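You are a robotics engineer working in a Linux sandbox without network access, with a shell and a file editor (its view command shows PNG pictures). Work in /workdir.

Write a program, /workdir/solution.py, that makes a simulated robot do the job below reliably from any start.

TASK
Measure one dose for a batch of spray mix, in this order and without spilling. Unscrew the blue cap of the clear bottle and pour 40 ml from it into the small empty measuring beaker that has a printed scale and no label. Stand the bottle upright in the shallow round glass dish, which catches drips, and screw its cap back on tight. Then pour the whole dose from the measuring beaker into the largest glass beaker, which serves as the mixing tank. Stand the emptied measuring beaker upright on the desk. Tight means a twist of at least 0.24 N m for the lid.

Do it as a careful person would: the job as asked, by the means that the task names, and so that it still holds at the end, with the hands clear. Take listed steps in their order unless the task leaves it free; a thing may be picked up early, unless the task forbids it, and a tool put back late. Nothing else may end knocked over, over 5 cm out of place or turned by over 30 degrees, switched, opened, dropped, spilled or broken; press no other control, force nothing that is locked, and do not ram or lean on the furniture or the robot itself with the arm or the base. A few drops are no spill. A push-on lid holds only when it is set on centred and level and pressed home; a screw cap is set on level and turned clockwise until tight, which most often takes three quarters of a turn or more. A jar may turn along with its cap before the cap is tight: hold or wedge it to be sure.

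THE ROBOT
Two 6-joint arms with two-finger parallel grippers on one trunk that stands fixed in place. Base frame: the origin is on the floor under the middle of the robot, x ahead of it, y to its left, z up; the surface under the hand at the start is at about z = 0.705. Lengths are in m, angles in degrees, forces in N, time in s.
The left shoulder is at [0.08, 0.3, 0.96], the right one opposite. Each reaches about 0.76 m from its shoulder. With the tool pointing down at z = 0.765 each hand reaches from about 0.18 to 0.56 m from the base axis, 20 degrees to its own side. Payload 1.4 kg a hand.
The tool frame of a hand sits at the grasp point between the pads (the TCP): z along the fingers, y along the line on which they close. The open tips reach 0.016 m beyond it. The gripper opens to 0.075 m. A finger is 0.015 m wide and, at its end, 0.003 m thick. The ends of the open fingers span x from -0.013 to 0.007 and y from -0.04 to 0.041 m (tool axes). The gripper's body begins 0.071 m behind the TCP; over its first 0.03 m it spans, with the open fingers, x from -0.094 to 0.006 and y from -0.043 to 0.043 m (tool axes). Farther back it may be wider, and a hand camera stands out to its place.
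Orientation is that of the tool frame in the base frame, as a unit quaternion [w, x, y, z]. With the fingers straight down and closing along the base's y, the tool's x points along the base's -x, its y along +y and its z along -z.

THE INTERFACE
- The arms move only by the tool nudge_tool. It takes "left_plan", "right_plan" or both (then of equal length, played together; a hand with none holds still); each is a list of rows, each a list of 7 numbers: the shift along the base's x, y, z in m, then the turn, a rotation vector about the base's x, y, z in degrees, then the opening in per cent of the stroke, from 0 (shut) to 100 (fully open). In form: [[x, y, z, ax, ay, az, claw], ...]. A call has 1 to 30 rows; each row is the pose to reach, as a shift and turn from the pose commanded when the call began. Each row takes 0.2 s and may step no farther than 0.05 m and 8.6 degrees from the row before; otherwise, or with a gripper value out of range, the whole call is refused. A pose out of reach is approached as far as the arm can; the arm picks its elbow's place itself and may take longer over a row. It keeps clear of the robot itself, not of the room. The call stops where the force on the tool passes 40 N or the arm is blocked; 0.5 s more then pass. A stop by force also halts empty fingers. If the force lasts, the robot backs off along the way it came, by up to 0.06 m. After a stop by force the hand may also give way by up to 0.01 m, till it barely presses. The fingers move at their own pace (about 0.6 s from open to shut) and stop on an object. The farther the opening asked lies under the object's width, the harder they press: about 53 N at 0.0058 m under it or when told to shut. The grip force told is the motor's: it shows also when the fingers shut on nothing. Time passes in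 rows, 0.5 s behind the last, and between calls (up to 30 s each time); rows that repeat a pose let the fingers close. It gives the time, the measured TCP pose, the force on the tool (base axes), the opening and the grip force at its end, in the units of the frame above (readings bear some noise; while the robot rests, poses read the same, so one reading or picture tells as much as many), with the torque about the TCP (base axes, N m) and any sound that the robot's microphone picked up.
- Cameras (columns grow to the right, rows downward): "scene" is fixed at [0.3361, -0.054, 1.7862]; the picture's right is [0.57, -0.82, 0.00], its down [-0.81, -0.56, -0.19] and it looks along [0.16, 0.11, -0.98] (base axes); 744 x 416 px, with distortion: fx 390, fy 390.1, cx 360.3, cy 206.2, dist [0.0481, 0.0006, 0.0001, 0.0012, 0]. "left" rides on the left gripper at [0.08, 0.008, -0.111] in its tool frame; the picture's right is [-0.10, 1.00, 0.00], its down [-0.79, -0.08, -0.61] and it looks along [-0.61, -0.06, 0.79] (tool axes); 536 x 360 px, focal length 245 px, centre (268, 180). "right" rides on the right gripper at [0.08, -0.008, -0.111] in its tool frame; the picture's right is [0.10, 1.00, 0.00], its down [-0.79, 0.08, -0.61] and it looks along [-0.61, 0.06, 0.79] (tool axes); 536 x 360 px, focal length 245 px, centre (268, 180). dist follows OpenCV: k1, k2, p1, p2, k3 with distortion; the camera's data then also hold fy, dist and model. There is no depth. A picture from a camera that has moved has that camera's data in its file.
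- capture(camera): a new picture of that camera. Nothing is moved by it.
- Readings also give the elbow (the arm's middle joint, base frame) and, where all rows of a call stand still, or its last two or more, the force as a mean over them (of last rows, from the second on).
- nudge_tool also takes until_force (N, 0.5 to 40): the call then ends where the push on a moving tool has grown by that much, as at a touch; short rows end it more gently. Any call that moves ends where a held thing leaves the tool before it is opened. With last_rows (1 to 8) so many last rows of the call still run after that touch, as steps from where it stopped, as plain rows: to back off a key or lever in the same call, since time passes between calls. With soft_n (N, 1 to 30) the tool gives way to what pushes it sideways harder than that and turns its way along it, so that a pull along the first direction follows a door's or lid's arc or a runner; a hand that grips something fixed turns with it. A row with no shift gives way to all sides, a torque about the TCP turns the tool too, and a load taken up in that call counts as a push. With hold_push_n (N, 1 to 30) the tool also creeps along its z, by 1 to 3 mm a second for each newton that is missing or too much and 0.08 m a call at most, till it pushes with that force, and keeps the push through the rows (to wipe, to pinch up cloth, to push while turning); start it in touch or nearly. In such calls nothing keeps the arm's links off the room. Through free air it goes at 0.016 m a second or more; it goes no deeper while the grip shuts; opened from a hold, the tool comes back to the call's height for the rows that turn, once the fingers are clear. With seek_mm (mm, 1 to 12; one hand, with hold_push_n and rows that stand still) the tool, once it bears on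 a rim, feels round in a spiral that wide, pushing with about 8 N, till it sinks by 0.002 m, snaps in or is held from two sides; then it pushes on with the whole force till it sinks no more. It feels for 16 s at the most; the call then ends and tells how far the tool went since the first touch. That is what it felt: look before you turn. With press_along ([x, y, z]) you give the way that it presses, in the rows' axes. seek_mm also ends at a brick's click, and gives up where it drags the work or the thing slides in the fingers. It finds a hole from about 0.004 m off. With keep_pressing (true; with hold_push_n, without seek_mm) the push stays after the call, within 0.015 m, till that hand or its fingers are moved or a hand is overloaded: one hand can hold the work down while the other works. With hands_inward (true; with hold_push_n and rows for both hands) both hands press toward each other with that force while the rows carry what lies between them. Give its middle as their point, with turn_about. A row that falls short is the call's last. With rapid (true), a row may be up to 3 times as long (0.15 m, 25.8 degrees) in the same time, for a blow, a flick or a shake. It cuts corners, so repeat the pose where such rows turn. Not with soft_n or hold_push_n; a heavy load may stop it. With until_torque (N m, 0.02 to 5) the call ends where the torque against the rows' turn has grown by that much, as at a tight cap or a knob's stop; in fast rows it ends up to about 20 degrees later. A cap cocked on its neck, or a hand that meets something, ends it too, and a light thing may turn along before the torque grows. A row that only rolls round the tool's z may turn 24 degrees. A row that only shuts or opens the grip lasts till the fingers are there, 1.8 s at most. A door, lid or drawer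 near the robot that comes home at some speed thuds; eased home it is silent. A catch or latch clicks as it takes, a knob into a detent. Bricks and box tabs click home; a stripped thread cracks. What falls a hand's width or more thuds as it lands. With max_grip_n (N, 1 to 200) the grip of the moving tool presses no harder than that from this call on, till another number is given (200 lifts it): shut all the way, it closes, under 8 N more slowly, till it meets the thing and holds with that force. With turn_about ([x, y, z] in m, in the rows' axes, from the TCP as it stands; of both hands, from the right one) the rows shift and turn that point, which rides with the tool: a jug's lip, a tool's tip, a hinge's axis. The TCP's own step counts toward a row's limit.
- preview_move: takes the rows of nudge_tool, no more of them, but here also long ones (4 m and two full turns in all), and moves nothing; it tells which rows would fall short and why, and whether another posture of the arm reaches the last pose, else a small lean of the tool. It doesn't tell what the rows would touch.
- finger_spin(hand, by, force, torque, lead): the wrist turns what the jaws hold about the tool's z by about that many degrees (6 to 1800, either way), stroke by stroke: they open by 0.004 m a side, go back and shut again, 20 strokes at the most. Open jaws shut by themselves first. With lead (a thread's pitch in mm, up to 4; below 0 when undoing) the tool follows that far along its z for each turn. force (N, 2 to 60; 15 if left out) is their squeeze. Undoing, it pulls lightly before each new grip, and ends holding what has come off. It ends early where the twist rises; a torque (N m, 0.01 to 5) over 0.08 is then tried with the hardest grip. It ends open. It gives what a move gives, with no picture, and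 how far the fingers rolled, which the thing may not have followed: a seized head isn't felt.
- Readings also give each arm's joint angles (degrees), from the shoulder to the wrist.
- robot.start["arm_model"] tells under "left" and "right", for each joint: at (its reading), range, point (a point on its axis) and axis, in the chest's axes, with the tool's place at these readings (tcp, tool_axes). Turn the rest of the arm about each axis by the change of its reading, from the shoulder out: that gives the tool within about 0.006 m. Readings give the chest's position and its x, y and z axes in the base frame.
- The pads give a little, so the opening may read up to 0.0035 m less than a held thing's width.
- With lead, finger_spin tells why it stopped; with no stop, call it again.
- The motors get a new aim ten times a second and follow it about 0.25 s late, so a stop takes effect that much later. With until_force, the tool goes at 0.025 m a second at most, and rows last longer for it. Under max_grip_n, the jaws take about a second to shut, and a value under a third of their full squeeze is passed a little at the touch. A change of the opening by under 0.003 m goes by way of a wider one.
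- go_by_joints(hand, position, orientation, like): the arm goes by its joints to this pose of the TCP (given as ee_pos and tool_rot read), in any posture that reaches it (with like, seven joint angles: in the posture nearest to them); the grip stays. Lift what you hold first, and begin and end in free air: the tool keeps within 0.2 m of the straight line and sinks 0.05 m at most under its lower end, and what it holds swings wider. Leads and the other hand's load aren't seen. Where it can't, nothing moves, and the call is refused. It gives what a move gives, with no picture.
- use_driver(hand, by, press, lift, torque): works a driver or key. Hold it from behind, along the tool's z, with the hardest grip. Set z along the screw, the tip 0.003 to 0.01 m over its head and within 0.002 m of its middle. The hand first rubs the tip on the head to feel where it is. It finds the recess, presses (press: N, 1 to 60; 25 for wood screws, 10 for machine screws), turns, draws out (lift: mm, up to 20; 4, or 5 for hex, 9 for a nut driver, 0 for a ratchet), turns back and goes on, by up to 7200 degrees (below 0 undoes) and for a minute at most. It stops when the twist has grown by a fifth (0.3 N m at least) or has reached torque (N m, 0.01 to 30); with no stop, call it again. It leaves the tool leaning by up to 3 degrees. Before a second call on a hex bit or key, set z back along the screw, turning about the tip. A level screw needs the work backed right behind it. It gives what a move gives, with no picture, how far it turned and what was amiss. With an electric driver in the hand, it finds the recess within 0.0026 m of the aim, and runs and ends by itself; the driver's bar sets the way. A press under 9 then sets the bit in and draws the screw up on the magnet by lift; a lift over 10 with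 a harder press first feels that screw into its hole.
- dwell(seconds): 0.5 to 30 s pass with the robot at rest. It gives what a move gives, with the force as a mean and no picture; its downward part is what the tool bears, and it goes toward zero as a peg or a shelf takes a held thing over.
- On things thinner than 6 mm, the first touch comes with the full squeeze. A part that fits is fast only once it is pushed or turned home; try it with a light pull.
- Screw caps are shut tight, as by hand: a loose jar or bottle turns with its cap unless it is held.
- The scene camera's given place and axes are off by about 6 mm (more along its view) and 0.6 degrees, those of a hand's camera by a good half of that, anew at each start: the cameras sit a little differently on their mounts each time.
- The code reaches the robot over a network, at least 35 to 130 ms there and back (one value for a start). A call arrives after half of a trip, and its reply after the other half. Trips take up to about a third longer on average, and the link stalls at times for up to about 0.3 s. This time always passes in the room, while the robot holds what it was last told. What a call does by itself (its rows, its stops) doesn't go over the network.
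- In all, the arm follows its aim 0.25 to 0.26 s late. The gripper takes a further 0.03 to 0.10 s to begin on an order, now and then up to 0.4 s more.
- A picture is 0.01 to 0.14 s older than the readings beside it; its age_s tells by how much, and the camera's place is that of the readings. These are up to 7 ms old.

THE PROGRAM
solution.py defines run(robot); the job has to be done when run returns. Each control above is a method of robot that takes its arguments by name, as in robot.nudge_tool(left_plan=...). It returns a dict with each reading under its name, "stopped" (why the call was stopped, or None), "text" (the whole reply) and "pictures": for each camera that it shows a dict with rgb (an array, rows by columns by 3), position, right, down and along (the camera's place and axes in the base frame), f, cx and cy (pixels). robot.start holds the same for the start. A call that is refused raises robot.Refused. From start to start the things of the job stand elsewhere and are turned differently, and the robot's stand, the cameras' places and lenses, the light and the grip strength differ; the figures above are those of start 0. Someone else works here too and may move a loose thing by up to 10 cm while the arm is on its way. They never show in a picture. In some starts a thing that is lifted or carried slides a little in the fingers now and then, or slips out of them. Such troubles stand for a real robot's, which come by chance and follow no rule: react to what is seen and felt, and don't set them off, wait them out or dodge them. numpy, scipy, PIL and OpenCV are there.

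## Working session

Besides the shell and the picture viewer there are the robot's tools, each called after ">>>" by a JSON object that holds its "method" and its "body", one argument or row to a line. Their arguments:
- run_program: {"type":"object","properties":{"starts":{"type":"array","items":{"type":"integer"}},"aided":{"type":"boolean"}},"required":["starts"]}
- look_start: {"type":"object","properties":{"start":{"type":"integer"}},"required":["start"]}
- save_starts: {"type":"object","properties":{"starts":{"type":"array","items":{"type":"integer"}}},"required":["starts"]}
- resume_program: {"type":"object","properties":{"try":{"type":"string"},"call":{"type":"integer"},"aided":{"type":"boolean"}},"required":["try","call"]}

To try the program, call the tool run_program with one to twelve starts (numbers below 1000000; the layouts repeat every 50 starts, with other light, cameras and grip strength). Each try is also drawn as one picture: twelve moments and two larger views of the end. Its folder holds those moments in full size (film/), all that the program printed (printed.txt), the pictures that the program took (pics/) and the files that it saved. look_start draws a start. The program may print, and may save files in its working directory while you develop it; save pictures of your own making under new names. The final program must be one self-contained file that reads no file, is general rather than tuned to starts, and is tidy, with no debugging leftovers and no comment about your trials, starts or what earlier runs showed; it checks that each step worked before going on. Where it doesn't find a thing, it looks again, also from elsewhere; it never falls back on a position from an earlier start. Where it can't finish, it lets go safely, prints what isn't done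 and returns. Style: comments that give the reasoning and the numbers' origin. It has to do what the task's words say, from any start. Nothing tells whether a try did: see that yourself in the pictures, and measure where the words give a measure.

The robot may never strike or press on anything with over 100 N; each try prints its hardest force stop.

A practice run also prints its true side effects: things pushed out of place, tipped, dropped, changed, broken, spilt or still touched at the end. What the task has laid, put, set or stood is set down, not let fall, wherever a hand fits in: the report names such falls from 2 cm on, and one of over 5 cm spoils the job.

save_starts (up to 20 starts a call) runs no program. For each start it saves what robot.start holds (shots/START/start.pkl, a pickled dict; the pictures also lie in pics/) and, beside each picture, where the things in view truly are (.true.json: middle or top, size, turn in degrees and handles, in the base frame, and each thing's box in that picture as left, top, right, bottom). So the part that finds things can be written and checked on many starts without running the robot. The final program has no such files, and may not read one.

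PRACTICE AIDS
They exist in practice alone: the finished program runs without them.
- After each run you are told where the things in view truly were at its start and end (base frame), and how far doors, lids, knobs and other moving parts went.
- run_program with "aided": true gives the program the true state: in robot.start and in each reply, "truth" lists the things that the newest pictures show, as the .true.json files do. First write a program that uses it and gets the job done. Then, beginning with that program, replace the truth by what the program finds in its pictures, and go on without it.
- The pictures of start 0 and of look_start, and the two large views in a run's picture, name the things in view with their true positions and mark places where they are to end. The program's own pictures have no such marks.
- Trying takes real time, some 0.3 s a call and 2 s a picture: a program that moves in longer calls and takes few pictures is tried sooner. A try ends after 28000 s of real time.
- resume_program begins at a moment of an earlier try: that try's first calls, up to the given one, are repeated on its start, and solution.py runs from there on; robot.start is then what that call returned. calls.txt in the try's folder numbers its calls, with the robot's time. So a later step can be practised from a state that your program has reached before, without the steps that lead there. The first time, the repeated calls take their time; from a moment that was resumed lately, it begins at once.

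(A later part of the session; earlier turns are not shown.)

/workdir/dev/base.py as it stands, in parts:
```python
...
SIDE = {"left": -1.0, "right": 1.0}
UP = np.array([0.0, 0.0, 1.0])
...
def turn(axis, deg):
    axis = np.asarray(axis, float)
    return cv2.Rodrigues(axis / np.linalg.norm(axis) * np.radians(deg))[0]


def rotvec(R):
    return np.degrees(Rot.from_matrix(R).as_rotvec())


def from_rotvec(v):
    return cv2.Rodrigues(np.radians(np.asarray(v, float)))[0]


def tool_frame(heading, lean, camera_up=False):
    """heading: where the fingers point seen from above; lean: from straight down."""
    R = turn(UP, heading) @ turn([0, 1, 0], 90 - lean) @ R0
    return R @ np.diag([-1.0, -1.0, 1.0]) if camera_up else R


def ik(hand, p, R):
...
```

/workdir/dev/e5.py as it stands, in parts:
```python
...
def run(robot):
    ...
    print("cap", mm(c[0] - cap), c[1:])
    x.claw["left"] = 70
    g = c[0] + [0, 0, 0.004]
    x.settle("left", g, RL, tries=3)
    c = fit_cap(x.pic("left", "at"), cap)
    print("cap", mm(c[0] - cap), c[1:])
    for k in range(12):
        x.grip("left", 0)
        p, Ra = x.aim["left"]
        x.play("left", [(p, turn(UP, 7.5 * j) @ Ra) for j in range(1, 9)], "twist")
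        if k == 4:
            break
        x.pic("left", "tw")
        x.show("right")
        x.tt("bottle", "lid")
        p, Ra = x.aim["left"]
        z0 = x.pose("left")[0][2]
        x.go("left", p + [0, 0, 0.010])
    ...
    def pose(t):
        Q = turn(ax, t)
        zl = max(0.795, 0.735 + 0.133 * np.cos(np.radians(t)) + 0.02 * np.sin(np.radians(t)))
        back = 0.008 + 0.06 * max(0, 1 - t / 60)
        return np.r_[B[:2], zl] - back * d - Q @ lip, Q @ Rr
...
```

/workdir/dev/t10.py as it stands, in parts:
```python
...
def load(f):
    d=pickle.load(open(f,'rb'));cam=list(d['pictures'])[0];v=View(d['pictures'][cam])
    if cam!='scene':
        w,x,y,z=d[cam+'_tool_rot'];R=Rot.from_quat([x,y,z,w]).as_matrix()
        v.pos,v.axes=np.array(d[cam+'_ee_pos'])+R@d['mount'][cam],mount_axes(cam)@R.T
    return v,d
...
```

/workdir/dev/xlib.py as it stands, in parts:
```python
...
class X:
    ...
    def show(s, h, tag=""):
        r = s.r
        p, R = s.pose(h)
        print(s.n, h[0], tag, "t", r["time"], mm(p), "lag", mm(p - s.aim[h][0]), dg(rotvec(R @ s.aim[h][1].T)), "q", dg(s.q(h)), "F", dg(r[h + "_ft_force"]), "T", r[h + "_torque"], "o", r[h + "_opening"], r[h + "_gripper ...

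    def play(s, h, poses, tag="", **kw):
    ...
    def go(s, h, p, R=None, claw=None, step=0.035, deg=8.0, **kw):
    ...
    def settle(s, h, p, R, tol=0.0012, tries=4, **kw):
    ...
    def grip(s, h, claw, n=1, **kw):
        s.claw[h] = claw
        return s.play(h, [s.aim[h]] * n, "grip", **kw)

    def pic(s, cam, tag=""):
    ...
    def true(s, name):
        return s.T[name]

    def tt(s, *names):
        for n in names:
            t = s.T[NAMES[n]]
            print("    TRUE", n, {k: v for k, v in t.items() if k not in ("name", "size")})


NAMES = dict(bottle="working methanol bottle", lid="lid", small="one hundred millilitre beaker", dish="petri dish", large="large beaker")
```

View /workdir/pics/z1.png

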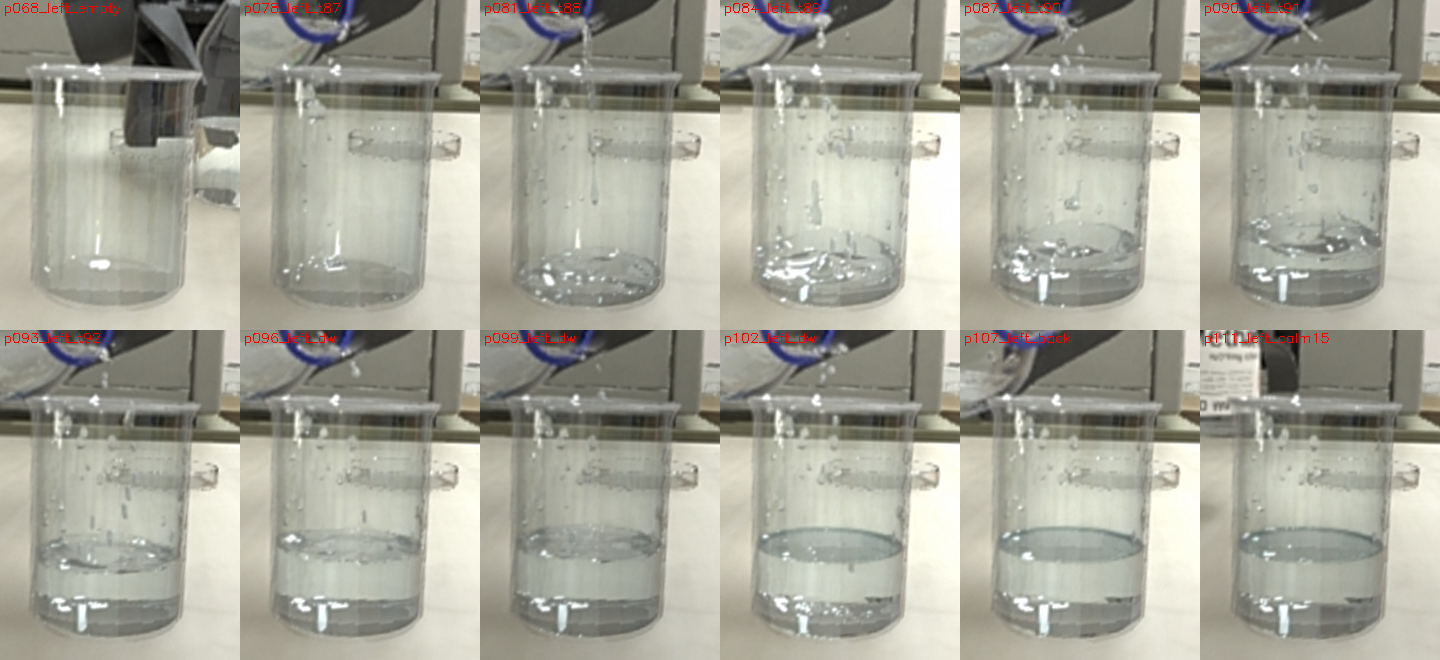

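View /workdir/pics/z.png

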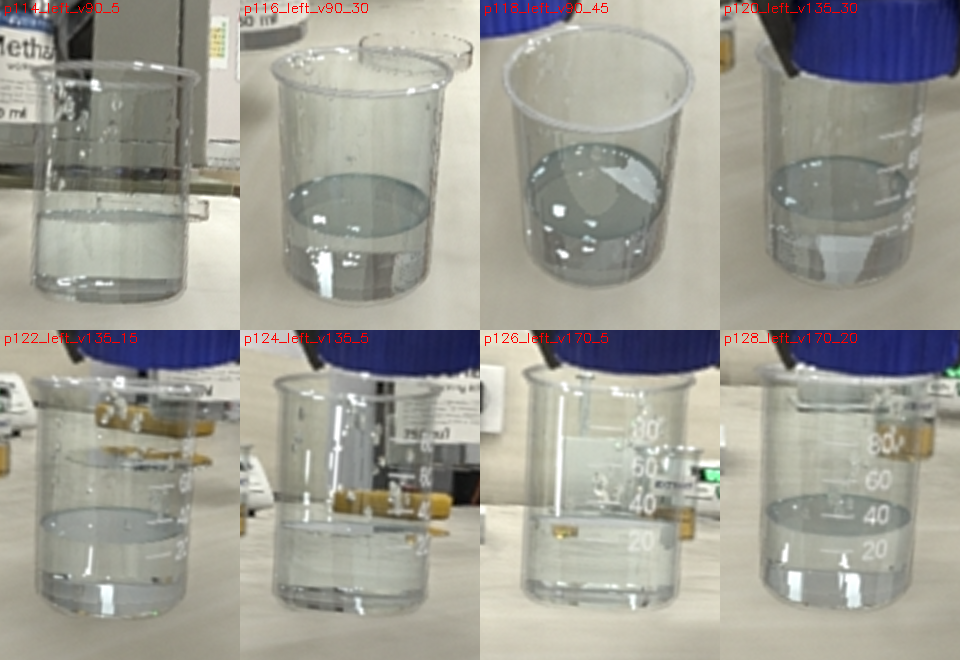

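```bash
cd /workdir
cd dev; python3 - <<'E'
s=open('e5.py').read()
i=s.index('    p, Ra = x.aim["left"]\n    x.go("left", p + [0, 0, 0.035], step=0.007)')
s=s[:i]+'''    pL, RLend = x.pose("left")
    pR, RR = x.pose("right")
    p, Ra = x.aim["left"]
    x.go("left", p + [0, 0, 0.04], step=0.008)
    x.pic("left", "lifted")
    x.go("left", p + [0.0, 0.06, 0.07], RL)
    x.pic("right", "open")
    b = np.array([0.381, -0.156])
    off = pR[:2] - b
    D = np.array([0.423, -0.32])
    RD = turn(UP, -25) @ RR
    f = turn(UP, 75) @ [1, 0, 0]
    x.go("right", x.aim["right"][0] + [0, 0, 0.06])
    x.go("right", np.r_[D - 0.11 * f[:2], pR[2] + 0.06], RD)
    x.pic("right", "dish")
    x.settle("right", np.r_[D + off, pR[2] + 0.03], RD, tries=3)
    x.pic("right", "over")
    x.tt("bottle", "dish")
    x.go("right", x.aim["right"][0] + [0, 0, -0.025], step=0.005)
    x.go("right", x.aim["right"][0] + [0, 0, -0.01], step=0.005)
    x.go("right", x.aim["right"][0] + [0, 0, -0.01], step=0.005)
    x.pic("right", "down")
    x.tt("bottle", "dish")
    x.grip("right", 100)
    x.pic("right", "free")
    x.tt("bottle", "dish")
    x.grip("right", 0)
    x.pic("right", "regrip")
    x.tt("bottle", "dish")
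    z = x.pose("right")[0][2]
    pa, Ra = x.aim["right"]
    goal = np.r_[pR[:2], min(pa[2], z - 0.006)]
    for k in (1, 2, 3):
        x.go("right", pa + (goal - pa) * k / 3, from_rotvec(rotvec(RR @ Ra.T) * k / 3) @ Ra, step=0.008)
        x.pic("right", "drag")
        x.tt("bottle", "dish")
    for k in range(2):
        p1, R1 = x.pose("right")
        x.go("right", x.aim["right"][0] + np.r_[(pR - p1)[:2], 0], RR @ R1.T @ x.aim["right"][1])
    x.pic("right", "atW")
    x.tt("bottle", "dish")
    b2 = np.array(x.true(NAMES["bottle"])["centre"])
    g = pL + np.r_[b2[:2] - b, b2[2] - 0.772]
    x.settle("left", g + [0, 0, 0.022], RLend, tries=3)
    x.pic("left", "above")
    x.pic("right", "above")
    x.tt("bottle", "lid")
    for k in range(4):
        x.go("left", x.aim["left"][0] + [0, 0, -0.012], step=0.004)
        x.pic("left", "lower")
        x.tt("bottle", "lid")
    g = x.pose("left")[0]
    for k in range(8):
        p, Ra = x.aim["left"]
        r = x.play("left", [(p, turn(UP, -7.5 * j) @ Ra) for j in range(1, 9)], "twist", until_torque=0.45)
        x.show("right")
        x.pic("left", "tw")
        x.tt("bottle", "lid")
        if r["stopped"]:
            break
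        p1 = x.pose("left")[0]
        x.go("left", np.r_[g[:2], p1[2] - 0.004], claw=65)
        x.go("left", np.r_[g[:2], p1[2] - 0.004], RLend)
        x.settle("left", np.r_[g[:2], p1[2]], RLend, tries=1)
        x.grip("left", 0)
'''
open('e7.py','w').write(s)
E
cat base.py vis0.py coll.py rec.py xlib.py e7.py > ../solution.py; python3 -c "
exec(open('base.py').read())
import numpy as np
for p in ([0.423,-0.32,0.772],[0.423-0.028,-0.32-0.106,0.83]): print(ik('right',np.array(p),tool_frame(75,58,True)))"
```

```text
[-29.15170033  58.94876948  98.95974378  43.46019847  34.68315641
  64.55431813]
[-44.23402735  60.85252766  79.24715592  77.91036728  42.26568242
  43.43642597]
```

>>> {"method": "resume_program", "body": {
  "try": "005_start7",
  "call": 64,
  "aided": true
}}

```text
start 7: the program ran to its end; ended at 165 s after 89 calls; force stops 0; side effects: petri dish was pushed out of place; methanol bottle is still touched; picture: runs/008_start7/film.png
truly, at the start (base frame, m): working methanol bottle middle [0.38, -0.157, 0.771], turned -118.0 degrees; one hundred millilitre beaker middle [0.45, -0.02, 0.741], turned -90.0 degrees; petri dish middle [0.423, -0.32, 0.712], turned -28.0 degrees; large beaker middle [0.512, 0.293, 0.768], turned -79.0 degrees; preparation desk middle [0.7, 0.325, 0.354], turned -90.0 degrees; lid middle [0.38, -0.157, 0.833], turned -118.0 degrees; white bench wipe middle [0.644, 0.318, 0.708], its own corners [[0.57, 0.386, 0.708], [0.576, 0.249, 0.71], [0.714, 0.25, 0.708], [0.707, 0.388, 0.71]], 100% lying open; red-capped sample vial middle [0.62, 0.17, 0.725], turned -110.0 degrees; blank data disc middle [0.66, -0.25, 0.706], turned -107.0 degrees; green-capped standard vial middle [0.62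, 0.13, 0.725], turned -101.0 degrees; sample vial middle [0.66, 0.17, 0.725], turned -72.0 degrees; sample vial middle [0.66, 0.15, 0.725], turned -85.0 degrees; white-capped blank vial middle [0.62, 0.09, 0.725], turned -74.0 degrees; sample vial middle [0.66, 0.13, 0.725], turned -98.0 degrees; solvent beaker middle [0.63, 0.52, 0.741], turned -90.0 degrees; vial rack of the day middle [0.64, 0.1, 0.714], turned -90.0 degrees
truly, at the end (base frame, m): working methanol bottle middle [0.378, -0.152, 0.776], turned -121.0 degrees; one hundred millilitre beaker middle [0.45, -0.02, 0.741], turned -90.0 degrees; petri dish middle [0.38, -0.159, 0.712], turned -4.0 degrees; large beaker middle [0.512, 0.293, 0.768], turned -79.0 degrees; preparation desk middle [0.7, 0.325, 0.354], turned -90.0 degrees; extract beaker middle [0.66, -0.1, 0.735], turned -90.0 degrees; blank data disc middle [0.66, -0.25, 0.706], turned -107.0 degrees; sample vial middle [0.66, 0.03, 0.725], turned -96.0 degrees; white-capped blank vial middle [0.62, 0.09, 0.725], turned -74.0 degrees; sample vial middle [0.66, 0.07, 0.725], turned -70.0 degrees; vial rack of the day middle [0.64, 0.1, 0.714], turned -90.0 degrees; green-capped standard vial middle [0.62, 0.13, 0.725], turned -101.0 degrees; sample vial middle [0.66, 0.09, 0.725], turned -107.0 degrees; sample vial middle [0.66, 0.13, 0.725], turned -98.0 degrees; red-capped sample vial middle [0.62, 0.17, 0.725], turned -110.0 degrees; sample vial middle [0.66, 0.15, 0.725], turned -85.0 degrees
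truly, parts that move: sniffer switch turns from -7 (shut) to 7 (open) degrees: -7 at the start, -7 to -7 on the way, -7 at the end; timer clear key slides from 0 (shut) to 2 (open) mm: -0 at the start, -0 to -0 on the way, -0 at the end
wist t 152.0 (388.3 -172.4 919.1) lag (-2.6 0.6 -2.5) (0.8 0.3 0.3) q (47.3 66.6 20.8 69.2 50.1 -54.1) F (0.3 -0.1 0.8) T [0.06, 0.0, 0.03] o 0.0002 42.6  18.6s
142 r  t 152.0 (376.3 -151.1 776.5) lag (5.0 0.8 6.6) (1.9 -1.1 -0.4) q (-2.0 55.3 106.1 38.4 34.5 67.3) F (0.4 0.0 1.7) T [0.05, -0.12, -0.01] o 0.0637 53.5  18.6s
143 pic left tw 4.5s
    TRUE bottle {'centre': [0.378, -0.152, 0.776], 'yaw': -121.0, 'tilt': 1, 'foot_top_z': [0.708, 0.843]}
    TRUE lid {'centre': [0.379, -0.239, 0.713], 'yaw': 147.0, 'tilt': 180, 'foot_top_z': [0.705, 0.721]}
144 l go t 153.2 (389.4 -171.3 907.9) lag (-2.2 0.3 -7.2) (0.7 0.4 -0.0) q (47.1 64.5 27.7 64.9 49.9 -54.7) F (-4.9 3.3 -1.7) T [-0.06, -0.06, 0.01] o 0.0484 0.1  3.4s
145 l go t 155.4 (392.3 -170.0 907.8) lag (0.7 1.6 -7.3) (1.0 0.5 -0.1) q (55.2 40.9 73.9 21.3 92.4 3.0) F (4.3 -5.2 0.5) T [0.03, 0.03, -0.08] o 0.0484 0.0  5.2s
146 l go t 156.2 (391.7 -170.0 913.3) lag (0.8 3.2 -13.1) (1.5 0.7 0.2) q (55.3 40.2 74.0 21.3 92.6 3.4) F (4.0 -3.8 -1.0) T [0.0, -0.01, -0.04] o 0.0484 0.0  2.0s
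    settled (0.1 1.6 -5.8)
147 l grip t 157.3 (391.5 -171.7 917.7) lag (0.6 1.5 -8.7) (1.0 0.3 0.0) q (55.4 39.9 74.0 21.1 92.6 3.4) F (0.8 -0.7 -1.6) T [-0.01, -0.01, -0.02] o 0.0 42.5  3.0s
148 l twist t 159.5 (387.4 -171.4 926.6) lag (-3.5 1.8 0.2) (0.6 -0.0 0.2) q (47.2 67.2 18.1 71.3 49.9 -54.6) F (-2.9 2.4 1.5) T [0.1, -0.09, 0.06] o 0.0 42.2  7.1s
148 r  t 159.5 (376.2 -151.0 776.5) lag (4.9 0.9 6.6) (1.9 -1.1 -0.4) q (-2.0 55.3 106.1 38.4 34.5 67.3) F (0.1 -0.8 1.7) T [0.07, -0.09, -0.02] o 0.0637 53.6  7.1s
149 pic left tw 1.5s
    TRUE bottle {'centre': [0.378, -0.152, 0.776], 'yaw': -121.0, 'tilt': 1, 'foot_top_z': [0.708, 0.843]}
    TRUE lid {'centre': [0.379, -0.239, 0.713], 'yaw': 147.0, 'tilt': 180, 'foot_top_z': [0.705, 0.721]}
150 l go t 160.4 (389.4 -170.6 914.3) lag (-2.2 1.0 -8.3) (1.1 0.5 0.3) q (47.0 66.3 22.6 68.4 49.7 -54.7) F (-2.6 2.5 -1.8) T [0.09, -0.02, 0.03] o 0.0489 0.1  5.1s
151 l go t 162.6 (392.8 -169.6 914.8) lag (1.2 2.0 -7.8) (0.8 0.2 -0.1) q (55.2 40.4 73.1 22.3 92.5 3.0) F (0.8 -0.7 -1.1) T [-0.12, -0.05, -0.06] o 0.0486 0.2  19.9s
152 l go t 163.4 (391.5 -169.1 916.7) lag (1.1 4.5 -17.7) (1.7 0.9 0.2) q (55.2 40.3 72.8 23.1 92.5 3.6) F (-0.4 2.8 -4.5) T [-0.02, -0.09, -0.06] o 0.0486 0.1  7.7s
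    settled (-0.1 2.5 -9.9)
153 l grip t 164.5 (391.4 -171.3 925.1) lag (1.0 2.3 -9.3) (0.9 0.6 0.2) q (55.4 39.7 72.5 23.1 92.6 3.7) F (2.0 -2.8 -0.2) T [0.04, 0.03, -0.05] o 0.0 40.9  10.6s
```

```bash
cd /workdir/runs/008_start7; sed -n '/^64 /,$p' printed.txt | grep -v " pic " | sed -e 's/ q ([^)]*)//' -e "s/'//g" | cut -c1-190
```

```text
64 l twist t 67.3 (383.8 -159.9 842.6) lag (0.8 -0.4 5.2) (-0.1 0.1 -0.7) F (0.2 2.7 3.2) T [0.05, 0.01, -0.09] o 0.0324 54.8  0.0s
65 l go t 69.8 (382.7 -156.7 866.2) lag (-0.3 2.8 -11.2) (0.8 0.6 -0.3) F (3.0 -2.9 -2.1) T [0.0, -0.01, -0.12] o 0.0322 55.7  12.7s
67 l go t 72.1 (381.2 -99.9 909.0) lag (-1.8 -0.4 1.6) (0.3 -0.4 0.2) F (-8.4 5.1 -1.5) T [-0.02, -0.05, 0.06] o 0.0322 55.4  8.8s
69 r go t 73.2 (376.9 -154.6 816.5) lag (-1.0 -1.4 -11.5) (-1.3 0.1 0.5) F (3.9 -1.1 -6.4) T [0.17, -0.05, -0.04] o 0.0643 54.8  5.4s
70 r go t 75.4 (393.6 -428.5 821.6) lag (-0.9 -2.2 -9.6) (-2.1 -0.7 1.0) F (0.8 0.8 -2.0) T [-0.06, -0.05, 0.01] o 0.0641 52.5  10.3s
72 r go t 76.9 (415.5 -315.3 796.0) lag (-6.6 -0.9 -14.8) (-2.0 1.5 1.2) F (3.6 -5.1 -7.0) T [-0.04, 0.05, 0.07] o 0.0641 52.6  7.3s
73 r go t 77.7 (419.6 -315.5 799.2) lag (-8.2 0.2 -16.8) (-2.2 2.4 1.1) F (-1.6 0.8 -1.6) T [-0.13, 0.05, -0.01] o 0.0641 52.1  3.0s
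74 r go t 78.5 (421.3 -316.3 800.7) lag (-8.1 0.5 -17.3) (-2.1 2.5 1.1) F (1.3 -2.9 -6.1) T [-0.1, 0.07, 0.05] o 0.0641 52.7  4.7s
    settled (0.1 0.3 -0.5)
    TRUE bottle {centre: [0.422, -0.318, 0.8], yaw: -146.0, tilt: 1, foot_top_z: [0.733, 0.868]}
    TRUE dish {centre: [0.423, -0.32, 0.712], yaw: -28.0, tilt: 0, foot_top_z: [0.705, 0.719]}
76 r go t 80.4 (423.5 -317.5 782.0) lag (-5.9 -0.7 -11.0) (-2.6 1.5 1.0) F (-3.0 2.7 -0.5) T [-0.05, 0.11, 0.02] o 0.0641 51.9  7.8s
77 r go t 81.5 (425.1 -318.0 775.5) lag (-4.3 -1.2 -7.5) (-2.5 1.2 0.7) F (-3.1 2.4 0.4) T [-0.06, 0.1, 0.05] o 0.0641 52.4  5.7s
78 r go t 82.7 (427.1 -317.6 775.3) lag (-2.3 -0.8 2.3) (-1.0 0.8 0.3) F (-2.3 2.3 4.6) T [-0.2, 0.16, 0.03] o 0.0641 52.4  5.4s
    TRUE bottle {centre: [0.429, -0.32, 0.776], yaw: -147.0, tilt: 2, foot_top_z: [0.708, 0.845]}
    TRUE dish {centre: [0.423, -0.32, 0.712], yaw: -28.0, tilt: 0, foot_top_z: [0.705, 0.719]}
80 r grip t 84.7 (427.2 -318.3 775.7) lag (-2.2 -1.5 2.7) (-1.2 0.9 0.2) F (0.2 0.0 0.5) T [-0.02, 0.02, 0.01] o 0.0751 0.0  7.7s
    TRUE bottle {centre: [0.429, -0.317, 0.775], yaw: -147.0, tilt: 0, foot_top_z: [0.709, 0.842]}
    TRUE dish {centre: [0.423, -0.32, 0.712], yaw: -28.0, tilt: 0, foot_top_z: [0.705, 0.719]}
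82 r grip t 86.2 (427.3 -318.4 775.9) lag (-2.1 -1.6 2.9) (-1.0 0.9 0.2) F (0.2 0.1 0.2) T [-0.02, -0.01, 0.0] o 0.064 54.6  9.1s
    TRUE bottle {centre: [0.429, -0.317, 0.775], yaw: -147.0, tilt: 0, foot_top_z: [0.709, 0.842]}
    TRUE dish {centre: [0.423, -0.32, 0.712], yaw: -28.0, tilt: 0, foot_top_z: [0.705, 0.719]}
84 r go t 88.5 (417.4 -266.0 775.9) lag (4.7 -4.0 3.9) (0.9 -0.7 -1.0) F (-1.1 -0.5 1.4) T [-0.05, -0.01, -0.04] o 0.0639 55.0  10.0s
    TRUE bottle {centre: [0.419, -0.266, 0.776], yaw: -140.0, tilt: 1, foot_top_z: [0.709, 0.843]}
    TRUE dish {centre: [0.415, -0.271, 0.712], yaw: -21.0, tilt: 0, foot_top_z: [0.705, 0.719]}
86 r go t 90.9 (400.5 -210.4 775.6) lag (4.6 -3.1 4.7) (1.4 -0.5 -1.4) F (-1.7 0.3 2.5) T [0.04, -0.03, -0.1] o 0.0639 54.4  12.0s
    TRUE bottle {centre: [0.403, -0.211, 0.775], yaw: -132.0, tilt: 0, foot_top_z: [0.709, 0.842]}
    TRUE dish {centre: [0.399, -0.217, 0.712], yaw: -13.0, tilt: 0, foot_top_z: [0.705, 0.719]}
88 r go t 93.2 (383.5 -154.3 776.0) lag (4.3 -1.7 6.1) (2.1 -0.5 -1.3) F (0.3 -1.3 0.2) T [0.15, -0.05, -0.07] o 0.0639 54.6  13.2s
    TRUE bottle {centre: [0.385, -0.155, 0.776], yaw: -123.0, tilt: 1, foot_top_z: [0.709, 0.843]}
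    TRUE dish {centre: [0.382, -0.163, 0.712], yaw: -5.0, tilt: 0, foot_top_z: [0.705, 0.719]}
90 r go t 94.2 (382.8 -151.6 777.1) lag (7.9 -0.7 7.2) (2.4 -1.4 -1.2) F (2.3 -3.3 -0.4) T [0.08, -0.19, -0.06] o 0.0639 54.1  7.1s
91 r go t 95.0 (380.1 -151.3 777.0) lag (8.8 0.6 7.1) (2.6 -1.8 -1.2) F (0.5 0.0 0.4) T [0.15, -0.12, -0.09] o 0.0639 55.1  7.7s
    TRUE bottle {centre: [0.382, -0.153, 0.776], yaw: -122.0, tilt: 3, foot_top_z: [0.708, 0.845]}
    TRUE dish {centre: [0.382, -0.163, 0.712], yaw: -4.0, tilt: 0, foot_top_z: [0.705, 0.719]}
93 l go t 97.3 (384.7 -153.4 867.5) lag (-0.7 2.8 1.1) (0.1 0.2 -0.1) F (-1.1 2.3 1.5) T [0.06, 0.06, -0.07] o 0.0322 54.7  14.1s
94 l go t 98.1 (385.6 -158.5 869.6) lag (0.1 1.2 2.1) (-0.1 -0.1 -0.2) F (-3.9 4.2 0.4) T [-0.02, -0.06, -0.02] o 0.0322 54.3  5.9s
95 l go t 98.9 (385.2 -156.9 868.8) lag (0.5 1.2 2.3) (0.0 -0.3 -0.1) F (-2.8 3.2 0.0) T [-0.05, -0.01, -0.04] o 0.0322 54.8  4.2s
    settled (0.4 -0.0 0.2)
    TRUE bottle {centre: [0.381, -0.152, 0.776], yaw: -122.0, tilt: 3, foot_top_z: [0.708, 0.845]}
    TRUE lid {centre: [0.384, -0.153, 0.863], yaw: 176.0, tilt: 1, foot_top_z: [0.854, 0.871]}
98 l go t 100.5 (386.1 -158.6 861.7) lag (1.4 -0.5 7.2) (-0.1 -0.3 -0.2) F (1.4 -1.0 1.5) T [0.06, 0.06, -0.03] o 0.0322 54.2  9.0s
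    TRUE bottle {centre: [0.381, -0.152, 0.776], yaw: -121.0, tilt: 3, foot_top_z: [0.708, 0.845]}
    TRUE lid {centre: [0.384, -0.155, 0.856], yaw: 176.0, tilt: 1, foot_top_z: [0.847, 0.864]}
100 l go t 102.0 (387.0 -160.2 856.7) lag (2.3 -2.1 14.2) (-0.7 -0.7 -0.2) F (1.2 -2.4 2.9) T [0.12, 0.1, 0.0] o 0.0322 54.6  11.2s
    TRUE bottle {centre: [0.381, -0.152, 0.776], yaw: -121.0, tilt: 3, foot_top_z: [0.708, 0.845]}
    TRUE lid {centre: [0.385, -0.157, 0.851], yaw: 176.0, tilt: 1, foot_top_z: [0.842, 0.86]}
102 l go t 103.4 (390.1 -167.4 856.5) lag (5.4 -9.3 26.0) (-2.5 -1.9 -0.1) F (-1.6 2.6 6.2) T [0.16, 0.11, 0.01] o 0.0322 54.3  10.9s
    TRUE bottle {centre: [0.38, -0.153, 0.776], yaw: -122.0, tilt: 3, foot_top_z: [0.708, 0.845]}
    TRUE lid {centre: [0.389, -0.164, 0.851], yaw: 176.0, tilt: 3, foot_top_z: [0.842, 0.861]}
104 l go t 104.9 (391.6 -171.6 855.8) lag (6.9 -13.5 37.3) (-3.9 -2.4 -0.5) F (-1.2 2.8 7.6) T [0.18, 0.15, -0.03] o 0.0322 54.6  10.8s
    TRUE bottle {centre: [0.38, -0.155, 0.776], yaw: -122.0, tilt: 2, foot_top_z: [0.708, 0.844]}
    TRUE lid {centre: [0.39, -0.169, 0.851], yaw: 176.0, tilt: 5, foot_top_z: [0.841, 0.861]}
106 l twist t 107.2 (382.0 -181.7 854.9) lag (-2.7 -23.6 36.4) (-6.1 -1.7 -1.6) F (-8.1 4.7 5.4) T [0.05, -0.02, 0.09] o 0.0322 54.7  13.1s
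106 r  t 107.2 (377.8 -153.5 776.4) lag (6.5 -1.6 6.5) (2.1 -0.9 -1.1) F (1.5 -1.8 1.2) T [0.04, -0.07, -0.05] o 0.0637 54.6  13.1s
    TRUE bottle {centre: [0.38, -0.155, 0.776], yaw: -122.0, tilt: 1, foot_top_z: [0.708, 0.843]}
    TRUE lid {centre: [0.379, -0.178, 0.852], yaw: 115.0, tilt: 6, foot_top_z: [0.842, 0.862]}
108 l go t 108.3 (390.8 -173.3 858.1) lag (-0.8 -1.7 7.2) (-1.0 -0.5 -0.3) F (-10.5 8.4 -0.9) T [-0.1, -0.06, -0.03] o 0.0481 0.1  6.8s
109 l go t 110.5 (391.3 -168.4 842.6) lag (-0.3 3.2 -8.3) (1.0 0.6 -0.6) F (4.0 -3.7 0.1) T [-0.47, -0.16, -0.25] o 0.048 0.1  12.4s
110 l go t 111.3 (390.5 -171.2 850.9) lag (-1.4 3.6 -12.3) (1.4 0.9 -0.2) F (3.1 -2.7 -1.9) T [0.07, 0.07, -0.09] o 0.0481 0.1  4.7s
    settled (-1.1 0.4 -4.0)
111 l grip t 112.5 (393.7 -171.5 854.7) lag (1.8 3.3 -8.5) (1.0 0.3 0.6) F (0.9 -2.0 -0.9) T [-0.02, -0.08, -0.02] o 0.0 38.5  6.6s
112 l twist t 114.6 (390.9 -176.5 867.2) lag (-1.0 -1.7 4.0) (0.0 -0.6 0.5) F (-6.4 6.0 -0.6) T [0.01, -0.03, 0.02] o 0.0 38.8  8.7s
112 r  t 114.6 (377.1 -152.3 776.5) lag (5.8 -0.4 6.6) (1.9 -1.1 -0.8) F (0.3 -1.0 1.0) T [0.05, -0.09, -0.04] o 0.0637 53.6  8.7s
    TRUE bottle {centre: [0.379, -0.154, 0.776], yaw: -122.0, tilt: 1, foot_top_z: [0.708, 0.843]}
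    TRUE lid {centre: [0.379, -0.239, 0.713], yaw: 147.0, tilt: 180, foot_top_z: [0.705, 0.721]}
114 l go t 116.0 (391.0 -173.7 863.8) lag (-0.6 -2.1 0.6) (0.4 -0.4 0.1) F (1.2 -1.8 0.7) T [0.04, -0.01, 0.02] o 0.0489 0.1  8.0s
115 l go t 118.2 (391.8 -169.7 855.6) lag (0.2 1.9 -7.6) (0.6 0.5 -0.0) F (3.6 -4.7 0.1) T [0.08, 0.08, -0.14] o 0.0489 0.0  13.3s
116 l go t 119.0 (391.6 -170.2 863.3) lag (0.2 3.3 -11.5) (1.1 0.8 -0.1) F (4.2 -4.5 -2.3) T [0.0, 0.06, -0.02] o 0.0489 0.1  5.2s
    settled (0.0 1.4 -3.9)
117 l grip t 120.0 (391.6 -170.9 866.0) lag (0.2 2.6 -8.8) (0.8 0.4 -0.1) F (3.1 -3.8 -1.0) T [0.04, 0.05, -0.05] o 0.0 41.9  6.2s
118 l twist t 122.2 (390.1 -174.3 878.4) lag (-1.3 -0.8 3.6) (0.1 -0.5 0.2) F (-9.7 7.7 -2.1) T [0.01, -0.08, 0.08] o 0.0 41.8  14.6s
118 r  t 122.2 (376.8 -151.9 776.5) lag (5.5 0.0 6.6) (2.0 -1.1 -0.6) F (0.2 -0.7 1.2) T [0.09, -0.06, -0.01] o 0.0637 53.7  14.6s
    TRUE bottle {centre: [0.379, -0.153, 0.776], yaw: -122.0, tilt: 1, foot_top_z: [0.708, 0.843]}
    TRUE lid {centre: [0.379, -0.239, 0.713], yaw: 147.0, tilt: 180, foot_top_z: [0.705, 0.721]}
120 l go t 123.1 (391.8 -173.1 877.2) lag (0.2 -1.5 2.8) (-0.1 -0.5 0.1) F (2.2 -2.6 1.5) T [0.05, -0.03, 0.05] o 0.0486 0.1  5.5s
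121 l go t 125.3 (392.0 -169.2 866.6) lag (0.4 2.4 -7.8) (0.6 0.5 -0.3) F (2.6 -2.0 -1.2) T [0.0, 0.01, -0.14] o 0.0486 0.0  15.2s
122 l go t 126.0 (391.2 -171.6 877.6) lag (0.0 2.4 -8.6) (0.7 0.4 -0.1) F (5.4 -6.0 -0.1) T [0.11, 0.07, -0.1] o 0.0486 0.0  4.9s
    settled (-0.4 0.0 -0.8)
123 l grip t 127.2 (390.8 -171.3 877.4) lag (-0.4 2.7 -8.8) (0.9 0.5 -0.2) F (2.1 -3.6 -1.4) T [0.02, 0.05, -0.02] o 0.0 42.2  8.7s
124 l twist t 129.5 (390.1 -174.7 890.1) lag (-1.1 -0.7 3.9) (-0.1 -0.6 0.3) F (-11.8 9.6 -2.1) T [0.02, -0.06, 0.11] o 0.0 43.0  19.3s
124 r  t 129.5 (376.6 -151.6 776.3) lag (5.3 0.3 6.4) (1.9 -1.0 -0.6) F (0.1 -0.5 1.5) T [0.09, -0.13, -0.01] o 0.0637 53.8  19.3s
    TRUE bottle {centre: [0.379, -0.153, 0.776], yaw: -122.0, tilt: 1, foot_top_z: [0.708, 0.843]}
    TRUE lid {centre: [0.379, -0.239, 0.713], yaw: 147.0, tilt: 180, foot_top_z: [0.705, 0.721]}
126 l go t 130.4 (390.4 -173.8 888.8) lag (-1.2 -2.2 2.7) (0.1 -0.4 0.3) F (0.8 -2.3 1.2) T [0.05, 0.02, 0.02] o 0.0486 0.0  4.8s
127 l go t 132.6 (392.1 -170.3 878.9) lag (0.5 1.3 -7.2) (0.6 0.3 -0.4) F (-0.5 0.7 -1.0) T [-0.03, 0.01, -0.07] o 0.0486 0.0  15.7s
128 l go t 133.4 (391.3 -171.0 886.7) lag (0.2 1.9 -10.6) (0.7 0.4 -0.1) F (2.5 -3.5 -0.7) T [0.08, -0.02, -0.09] o 0.0486 0.1  3.3s
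    settled (-0.3 0.6 -3.4)
129 l grip t 134.6 (391.0 -170.9 887.5) lag (-0.1 2.0 -9.8) (0.9 0.8 -0.1) F (1.4 -1.4 -0.7) T [0.0, 0.04, -0.03] o 0.0 42.7  7.9s
130 l twist t 136.8 (390.2 -173.7 901.6) lag (-0.9 -0.8 4.3) (-0.1 -0.6 0.1) F (-2.7 1.6 -1.3) T [0.0, -0.08, 0.02] o 0.0 42.1  15.8s
130 r  t 136.8 (376.5 -151.3 776.3) lag (5.2 0.6 6.4) (1.9 -1.0 -0.6) F (-0.4 -0.7 1.2) T [0.09, -0.07, -0.02] o 0.0637 53.5  15.8s
    TRUE bottle {centre: [0.379, -0.153, 0.776], yaw: -122.0, tilt: 1, foot_top_z: [0.708, 0.843]}
    TRUE lid {centre: [0.379, -0.239, 0.713], yaw: 147.0, tilt: 180, foot_top_z: [0.705, 0.721]}
132 l go t 138.1 (391.2 -173.1 901.7) lag (-0.4 -1.5 4.1) (0.1 -0.6 0.1) F (-0.3 -0.4 0.5) T [0.06, -0.03, 0.04] o 0.0488 0.0  10.9s
133 l go t 140.3 (392.2 -169.7 890.4) lag (0.6 1.9 -7.2) (0.5 0.4 -0.0) F (4.5 -5.5 -1.4) T [0.03, 0.03, -0.12] o 0.0488 0.0  16.4s
134 l go t 141.1 (390.4 -171.0 896.5) lag (-0.6 2.5 -12.3) (1.2 1.0 -0.3) F (0.3 1.7 -3.0) T [-0.11, -0.03, -0.05] o 0.0488 0.0  6.1s
    settled (-1.2 0.6 -5.1)
135 l grip t 142.1 (390.9 -171.5 900.0) lag (-0.1 2.0 -8.8) (0.9 0.8 -0.1) F (-1.2 2.0 -1.5) T [-0.01, 0.02, -0.03] o 0.0 41.1  8.1s
136 l twist t 144.3 (390.1 -174.6 913.7) lag (-0.9 -1.1 4.9) (-0.1 -0.6 0.1) F (-7.3 7.0 -1.7) T [-0.05, -0.02, 0.1] o 0.0 40.9  17.0s
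136 r  t 144.3 (376.4 -151.2 776.5) lag (5.1 0.7 6.6) (1.9 -1.1 -0.4) F (-0.4 0.4 2.0) T [0.12, -0.04, -0.03] o 0.0637 54.4  17.0s
    TRUE bottle {centre: [0.378, -0.152, 0.776], yaw: -121.0, tilt: 1, foot_top_z: [0.708, 0.843]}
    TRUE lid {centre: [0.379, -0.239, 0.713], yaw: 147.0, tilt: 180, foot_top_z: [0.705, 0.721]}
138 l go t 145.7 (390.3 -172.5 907.0) lag (-1.3 -0.9 -2.7) (0.4 0.1 0.3) F (1.6 -3.0 0.8) T [0.05, -0.04, 0.07] o 0.0485 0.0  9.0s
139 l go t 147.9 (392.3 -170.2 901.8) lag (0.7 1.4 -7.9) (0.8 0.3 -0.5) F (3.2 -1.9 -1.0) T [0.05, 0.0, -0.08] o 0.0485 0.1  17.0s
140 l go t 148.6 (391.1 -170.2 908.4) lag (0.2 2.8 -13.2) (1.2 0.7 -0.3) F (2.6 -1.6 -2.6) T [0.02, -0.03, -0.02] o 0.0485 0.0  6.3s
    settled (-0.5 1.4 -5.3)
141 l grip t 149.8 (391.3 -170.1 908.4) lag (0.4 2.9 -13.2) (1.2 0.7 -0.3) F (1.0 -1.4 -2.1) T [0.0, -0.05, -0.01] o 0.0002 42.2  10.9s
142 l twist t 152.0 (388.3 -172.4 919.1) lag (-2.6 0.6 -2.5) (0.8 0.3 0.3) F (0.3 -0.1 0.8) T [0.06, 0.0, 0.03] o 0.0002 42.6  18.6s
142 r  t 152.0 (376.3 -151.1 776.5) lag (5.0 0.8 6.6) (1.9 -1.1 -0.4) F (0.4 0.0 1.7) T [0.05, -0.12, -0.01] o 0.0637 53.5  18.6s
    TRUE bottle {centre: [0.378, -0.152, 0.776], yaw: -121.0, tilt: 1, foot_top_z: [0.708, 0.843]}
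    TRUE lid {centre: [0.379, -0.239, 0.713], yaw: 147.0, tilt: 180, foot_top_z: [0.705, 0.721]}
144 l go t 153.2 (389.4 -171.3 907.9) lag (-2.2 0.3 -7.2) (0.7 0.4 -0.0) F (-4.9 3.3 -1.7) T [-0.06, -0.06, 0.01] o 0.0484 0.1  3.4s
145 l go t 155.4 (392.3 -170.0 907.8) lag (0.7 1.6 -7.3) (1.0 0.5 -0.1) F (4.3 -5.2 0.5) T [0.03, 0.03, -0.08] o 0.0484 0.0  5.2s
146 l go t 156.2 (391.7 -170.0 913.3) lag (0.8 3.2 -13.1) (1.5 0.7 0.2) F (4.0 -3.8 -1.0) T [0.0, -0.01, -0.04] o 0.0484 0.0  2.0s
    settled (0.1 1.6 -5.8)
147 l grip t 157.3 (391.5 -171.7 917.7) lag (0.6 1.5 -8.7) (1.0 0.3 0.0) F (0.8 -0.7 -1.6) T [-0.01, -0.01, -0.02] o 0.0 42.5  3.0s
148 l twist t 159.5 (387.4 -171.4 926.6) lag (-3.5 1.8 0.2) (0.6 -0.0 0.2) F (-2.9 2.4 1.5) T [0.1, -0.09, 0.06] o 0.0 42.2  7.1s
148 r  t 159.5 (376.2 -151.0 776.5) lag (4.9 0.9 6.6) (1.9 -1.1 -0.4) F (0.1 -0.8 1.7) T [0.07, -0.09, -0.02] o 0.0637 53.6  7.1s
    TRUE bottle {centre: [0.378, -0.152, 0.776], yaw: -121.0, tilt: 1, foot_top_z: [0.708, 0.843]}
    TRUE lid {centre: [0.379, -0.239, 0.713], yaw: 147.0, tilt: 180, foot_top_z: [0.705, 0.721]}
150 l go t 160.4 (389.4 -170.6 914.3) lag (-2.2 1.0 -8.3) (1.1 0.5 0.3) F (-2.6 2.5 -1.8) T [0.09, -0.02, 0.03] o 0.0489 0.1  5.1s
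151 l go t 162.6 (392.8 -169.6 914.8) lag (1.2 2.0 -7.8) (0.8 0.2 -0.1) F (0.8 -0.7 -1.1) T [-0.12, -0.05, -0.06] o 0.0486 0.2  19.9s
152 l go t 163.4 (391.5 -169.1 916.7) lag (1.1 4.5 -17.7) (1.7 0.9 0.2) F (-0.4 2.8 -4.5) T [-0.02, -0.09, -0.06] o 0.0486 0.1  7.7s
    settled (-0.1 2.5 -9.9)
153 l grip t 164.5 (391.4 -171.3 925.1) lag (1.0 2.3 -9.3) (0.9 0.6 0.2) F (2.0 -2.8 -0.2) T [0.04, 0.03, -0.05] o 0.0 40.9  10.6s
```

```bash
cd /workdir/dev
cat > t11.py <<'E'
exec(open('base.py').read())
import pickle,sys
np.set_printoptions(precision=2,suppress=True,linewidth=200)
def chain(run):
    f=open('/workdir/runs/%s/rec.pkl'%run,'rb');r=pickle.load(f)
    def pose(r,h):
        w,x,y,z=r[h+'_tool_rot'];return np.array(r[h+'_ee_pos']),Rot.from_quat([x,y,z,w]).as_matrix()
    aim={h:pose(r,h) for h in SIDE};last=r;n=0
    while 1:
        try:name,kw,r=pickle.load(f)
        except EOFError:break
        n+=1
        if name!='nudge_tool':continue
        for h in SIDE:
            if h+'_plan' in kw:
                rows=kw[h+'_plan'];p,R=aim[h]
                qs=[ik(h,p,R)]+[ik(h,p+np.array(w[:3]),from_rotvec(w[3:6])@R) for w in rows]
                w=rows[-1];aim[h]=(p+np.array(w[:3]),from_rotvec(w[3:6])@R)
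                q=ik(h,*pose(r,h));q0=ik(h,*pose(last,h))
                if all(a is not None for a in qs): yield n,h,np.array(qs),q0,q,r[h+'_opening']
        last=r
if __name__=='__main__':
  for n,h,qs,q0,q,o in chain('008_start7'):
    if n<28 or 64<n<98:
        print(n,h[0],'dq_cmd',qs[-1]-qs[0],'lag',q-qs[-1],o)
E
python3 t11.py
```

```text
1 r dq_cmd [ 0.   -2.14 -8.46 10.6   0.    0.  ] lag [ 0.05  0.81  0.34 -0.12  0.11  0.17] 0.0748
2 l dq_cmd [  0.    -2.38 -14.93  17.31   0.     0.  ] lag [ 0.15  0.64  0.63 -0.36  0.12  0.04] 0.075
3 r dq_cmd [ -4.9    8.25  16.96  -2.89 -55.46  64.05] lag [ 0.22 -0.26 -0.51  0.42  0.51 -0.39] 0.0748
4 r dq_cmd [-0.22  6.68  3.25 -9.59 -0.51  0.4 ] lag [ 0.22 -0.51 -0.24  0.24  0.5  -0.23] 0.0748
6 r dq_cmd [  1.72   8.22   1.94 -12.36  -0.62   2.69] lag [-0.17 -0.46 -0.36  0.31  0.64 -0.51] 0.0748
7 r dq_cmd [ 0.39 -0.16  0.3  -0.11 -0.13  0.26] lag [-0.14 -0.22  0.02  0.17  0.3  -0.31] 0.0748
8 r dq_cmd [-0.03 -0.23 -0.39  0.16  0.35 -0.22] lag [-0.13 -0.08  0.3  -0.14  0.02  0.01] 0.0748
10 r dq_cmd [ 0.44  3.2   0.16 -4.09  0.14  0.43] lag [-0.14 -0.26  0.    0.81 -0.1  -0.21] 0.0748
11 r dq_cmd [ 0.01  0.2   0.29 -0.96  0.12  0.22] lag [-0.13 -0.36 -0.41  0.63 -0.19 -0.42] 0.0748
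13 r dq_cmd [-0.02  5.95 -1.13 -4.13  0.09  0.2 ] lag [-0.1  -0.47  0.24  0.25 -0.29  0.05] 0.0748
14 r dq_cmd [-0.03  0.05 -0.54  0.34  0.1  -0.46] lag [-0.02 -0.33  0.01  0.04 -0.34  0.06] 0.0748
16 r dq_cmd [0. 0. 0. 0. 0. 0.] lag [-0.04 -0.4   0.13  0.02 -0.33  0.03] 0.0642
18 l dq_cmd [ 42.21  23.92 -30.77 -13.47 -40.55 -60.07] lag [-0.18 -1.62  2.26 -1.46  0.67  0.36] 0.075
19 l dq_cmd [  2.29   4.04  14.04 -18.99   0.07   2.26] lag [-0.29 -1.12  0.51 -0.27  0.35 -0.14] 0.075
20 l dq_cmd [ 0.12 -0.35  1.57 -1.13  0.35  0.5 ] lag [-0.22 -0.53 -0.29  0.32  0.   -0.7 ] 0.075
23 l dq_cmd [ 3.06  4.83 -3.61 -3.99  1.56  4.3 ] lag [-0.15 -0.99  1.09 -0.19 -0.17  0.03] 0.0529
24 l dq_cmd [-0.05  0.37 -1.19  0.41  0.21 -0.74] lag [-0.09 -0.84  0.9  -0.49 -0.38  0.07] 0.0529
25 l dq_cmd [-0.06 -0.16  0.21  0.29  0.21 -0.03] lag [-0.09 -0.56  0.22 -0.01 -0.33  0.02] 0.0529
27 l dq_cmd [0. 0. 0. 0. 0. 0.] lag [-0.09 -0.57  0.21  0.   -0.33  0.02] 0.0326
65 l dq_cmd [ 0.   -3.65 -3.55  7.2   0.    0.  ] lag [-0.23  0.95  0.52 -0.49 -0.41 -0.39] 0.0322
67 l dq_cmd [-13.47   3.5  -16.94  37.78 -44.14 -64.05] lag [ 0.35 -0.59  0.54 -0.32  0.66  0.38] 0.0322
69 r dq_cmd [  0.   -10.62   2.09   8.53   0.     0.  ] lag [ 0.01  1.43 -0.26 -1.07  1.35 -0.05] 0.0643
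70 r dq_cmd [-41.92  14.75 -28.63  33.06   7.77 -23.82] lag [ 0.01  0.33  0.09 -2.24  1.42 -0.18] 0.0641
72 r dq_cmd [ 15.56  -8.02  22.53 -30.75  -9.61  22.52] lag [-0.17  1.33 -0.07 -0.45  2.87 -0.55] 0.0641
73 r dq_cmd [ 0.11 -0.56 -0.3  -0.98 -1.05 -0.14] lag [-0.1   1.3   0.37 -0.58  3.27 -0.  ] 0.0641
74 r dq_cmd [-0.08  0.01 -0.41  0.21 -0.41 -0.62] lag [-0.06  1.35  0.4  -0.68  3.26  0.07] 0.0641
76 r dq_cmd [ 0.    4.24 -0.92 -3.32  0.    0.  ] lag [-0.07  0.17  0.54 -0.72  3.2   0.13] 0.0641
77 r dq_cmd [ 0.    1.75 -0.52 -1.23  0.    0.  ] lag [-0.08 -0.33  0.6  -0.7   2.88  0.3 ] 0.0641
78 r dq_cmd [ 0.    1.78 -0.61 -1.17  0.    0.  ] lag [-0.11 -1.05  0.45  0.79  1.35  0.08] 0.0641
80 r dq_cmd [0. 0. 0. 0. 0. 0.] lag [-0.18 -1.22  0.49  0.79  1.53  0.2 ] 0.0751
82 r dq_cmd [0. 0. 0. 0. 0. 0.] lag [-0.21 -1.13  0.41  0.92  1.37  0.16] 0.064
84 r dq_cmd [ 7.79 -1.75  4.   -1.31  1.32 -0.87] lag [-0.55  0.03 -0.65  0.25 -1.13  0.05] 0.0639
86 r dq_cmd [ 8.88 -1.21  2.44 -1.74  0.89  1.03] lag [-0.68 -0.04 -0.18 -0.11 -1.64  0.23] 0.0639
88 r dq_cmd [ 9.66 -0.4   0.24 -1.21  0.57  2.26] lag [-0.67 -0.04 -0.02 -0.16 -2.26 -0.19] 0.0639
90 r dq_cmd [ 0.72 -1.07  0.37  0.88  2.24  0.28] lag [-0.57 -0.05 -0.54 -0.47 -2.54 -0.36] 0.0639
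91 r dq_cmd [-0.15 -0.17  0.54  0.51  0.29  0.09] lag [-0.38 -0.07 -0.45 -1.08 -2.78 -0.12] 0.0639
93 l dq_cmd [ 12.64  -3.05  19.04 -40.66  42.44  63.14] lag [-0.17 -0.54  0.53  0.21 -0.23 -0.14] 0.0322
94 l dq_cmd [ 0.46  0.58 -1.32  0.84  0.95  0.23] lag [-0.11 -0.47  0.42 -0.16 -0.17 -0.22] 0.0322
95 l dq_cmd [-0.05 -0.07  0.12  0.36 -0.06  0.09] lag [-0.06 -0.43  0.3  -0.07  0.1  -0.28] 0.0322
```

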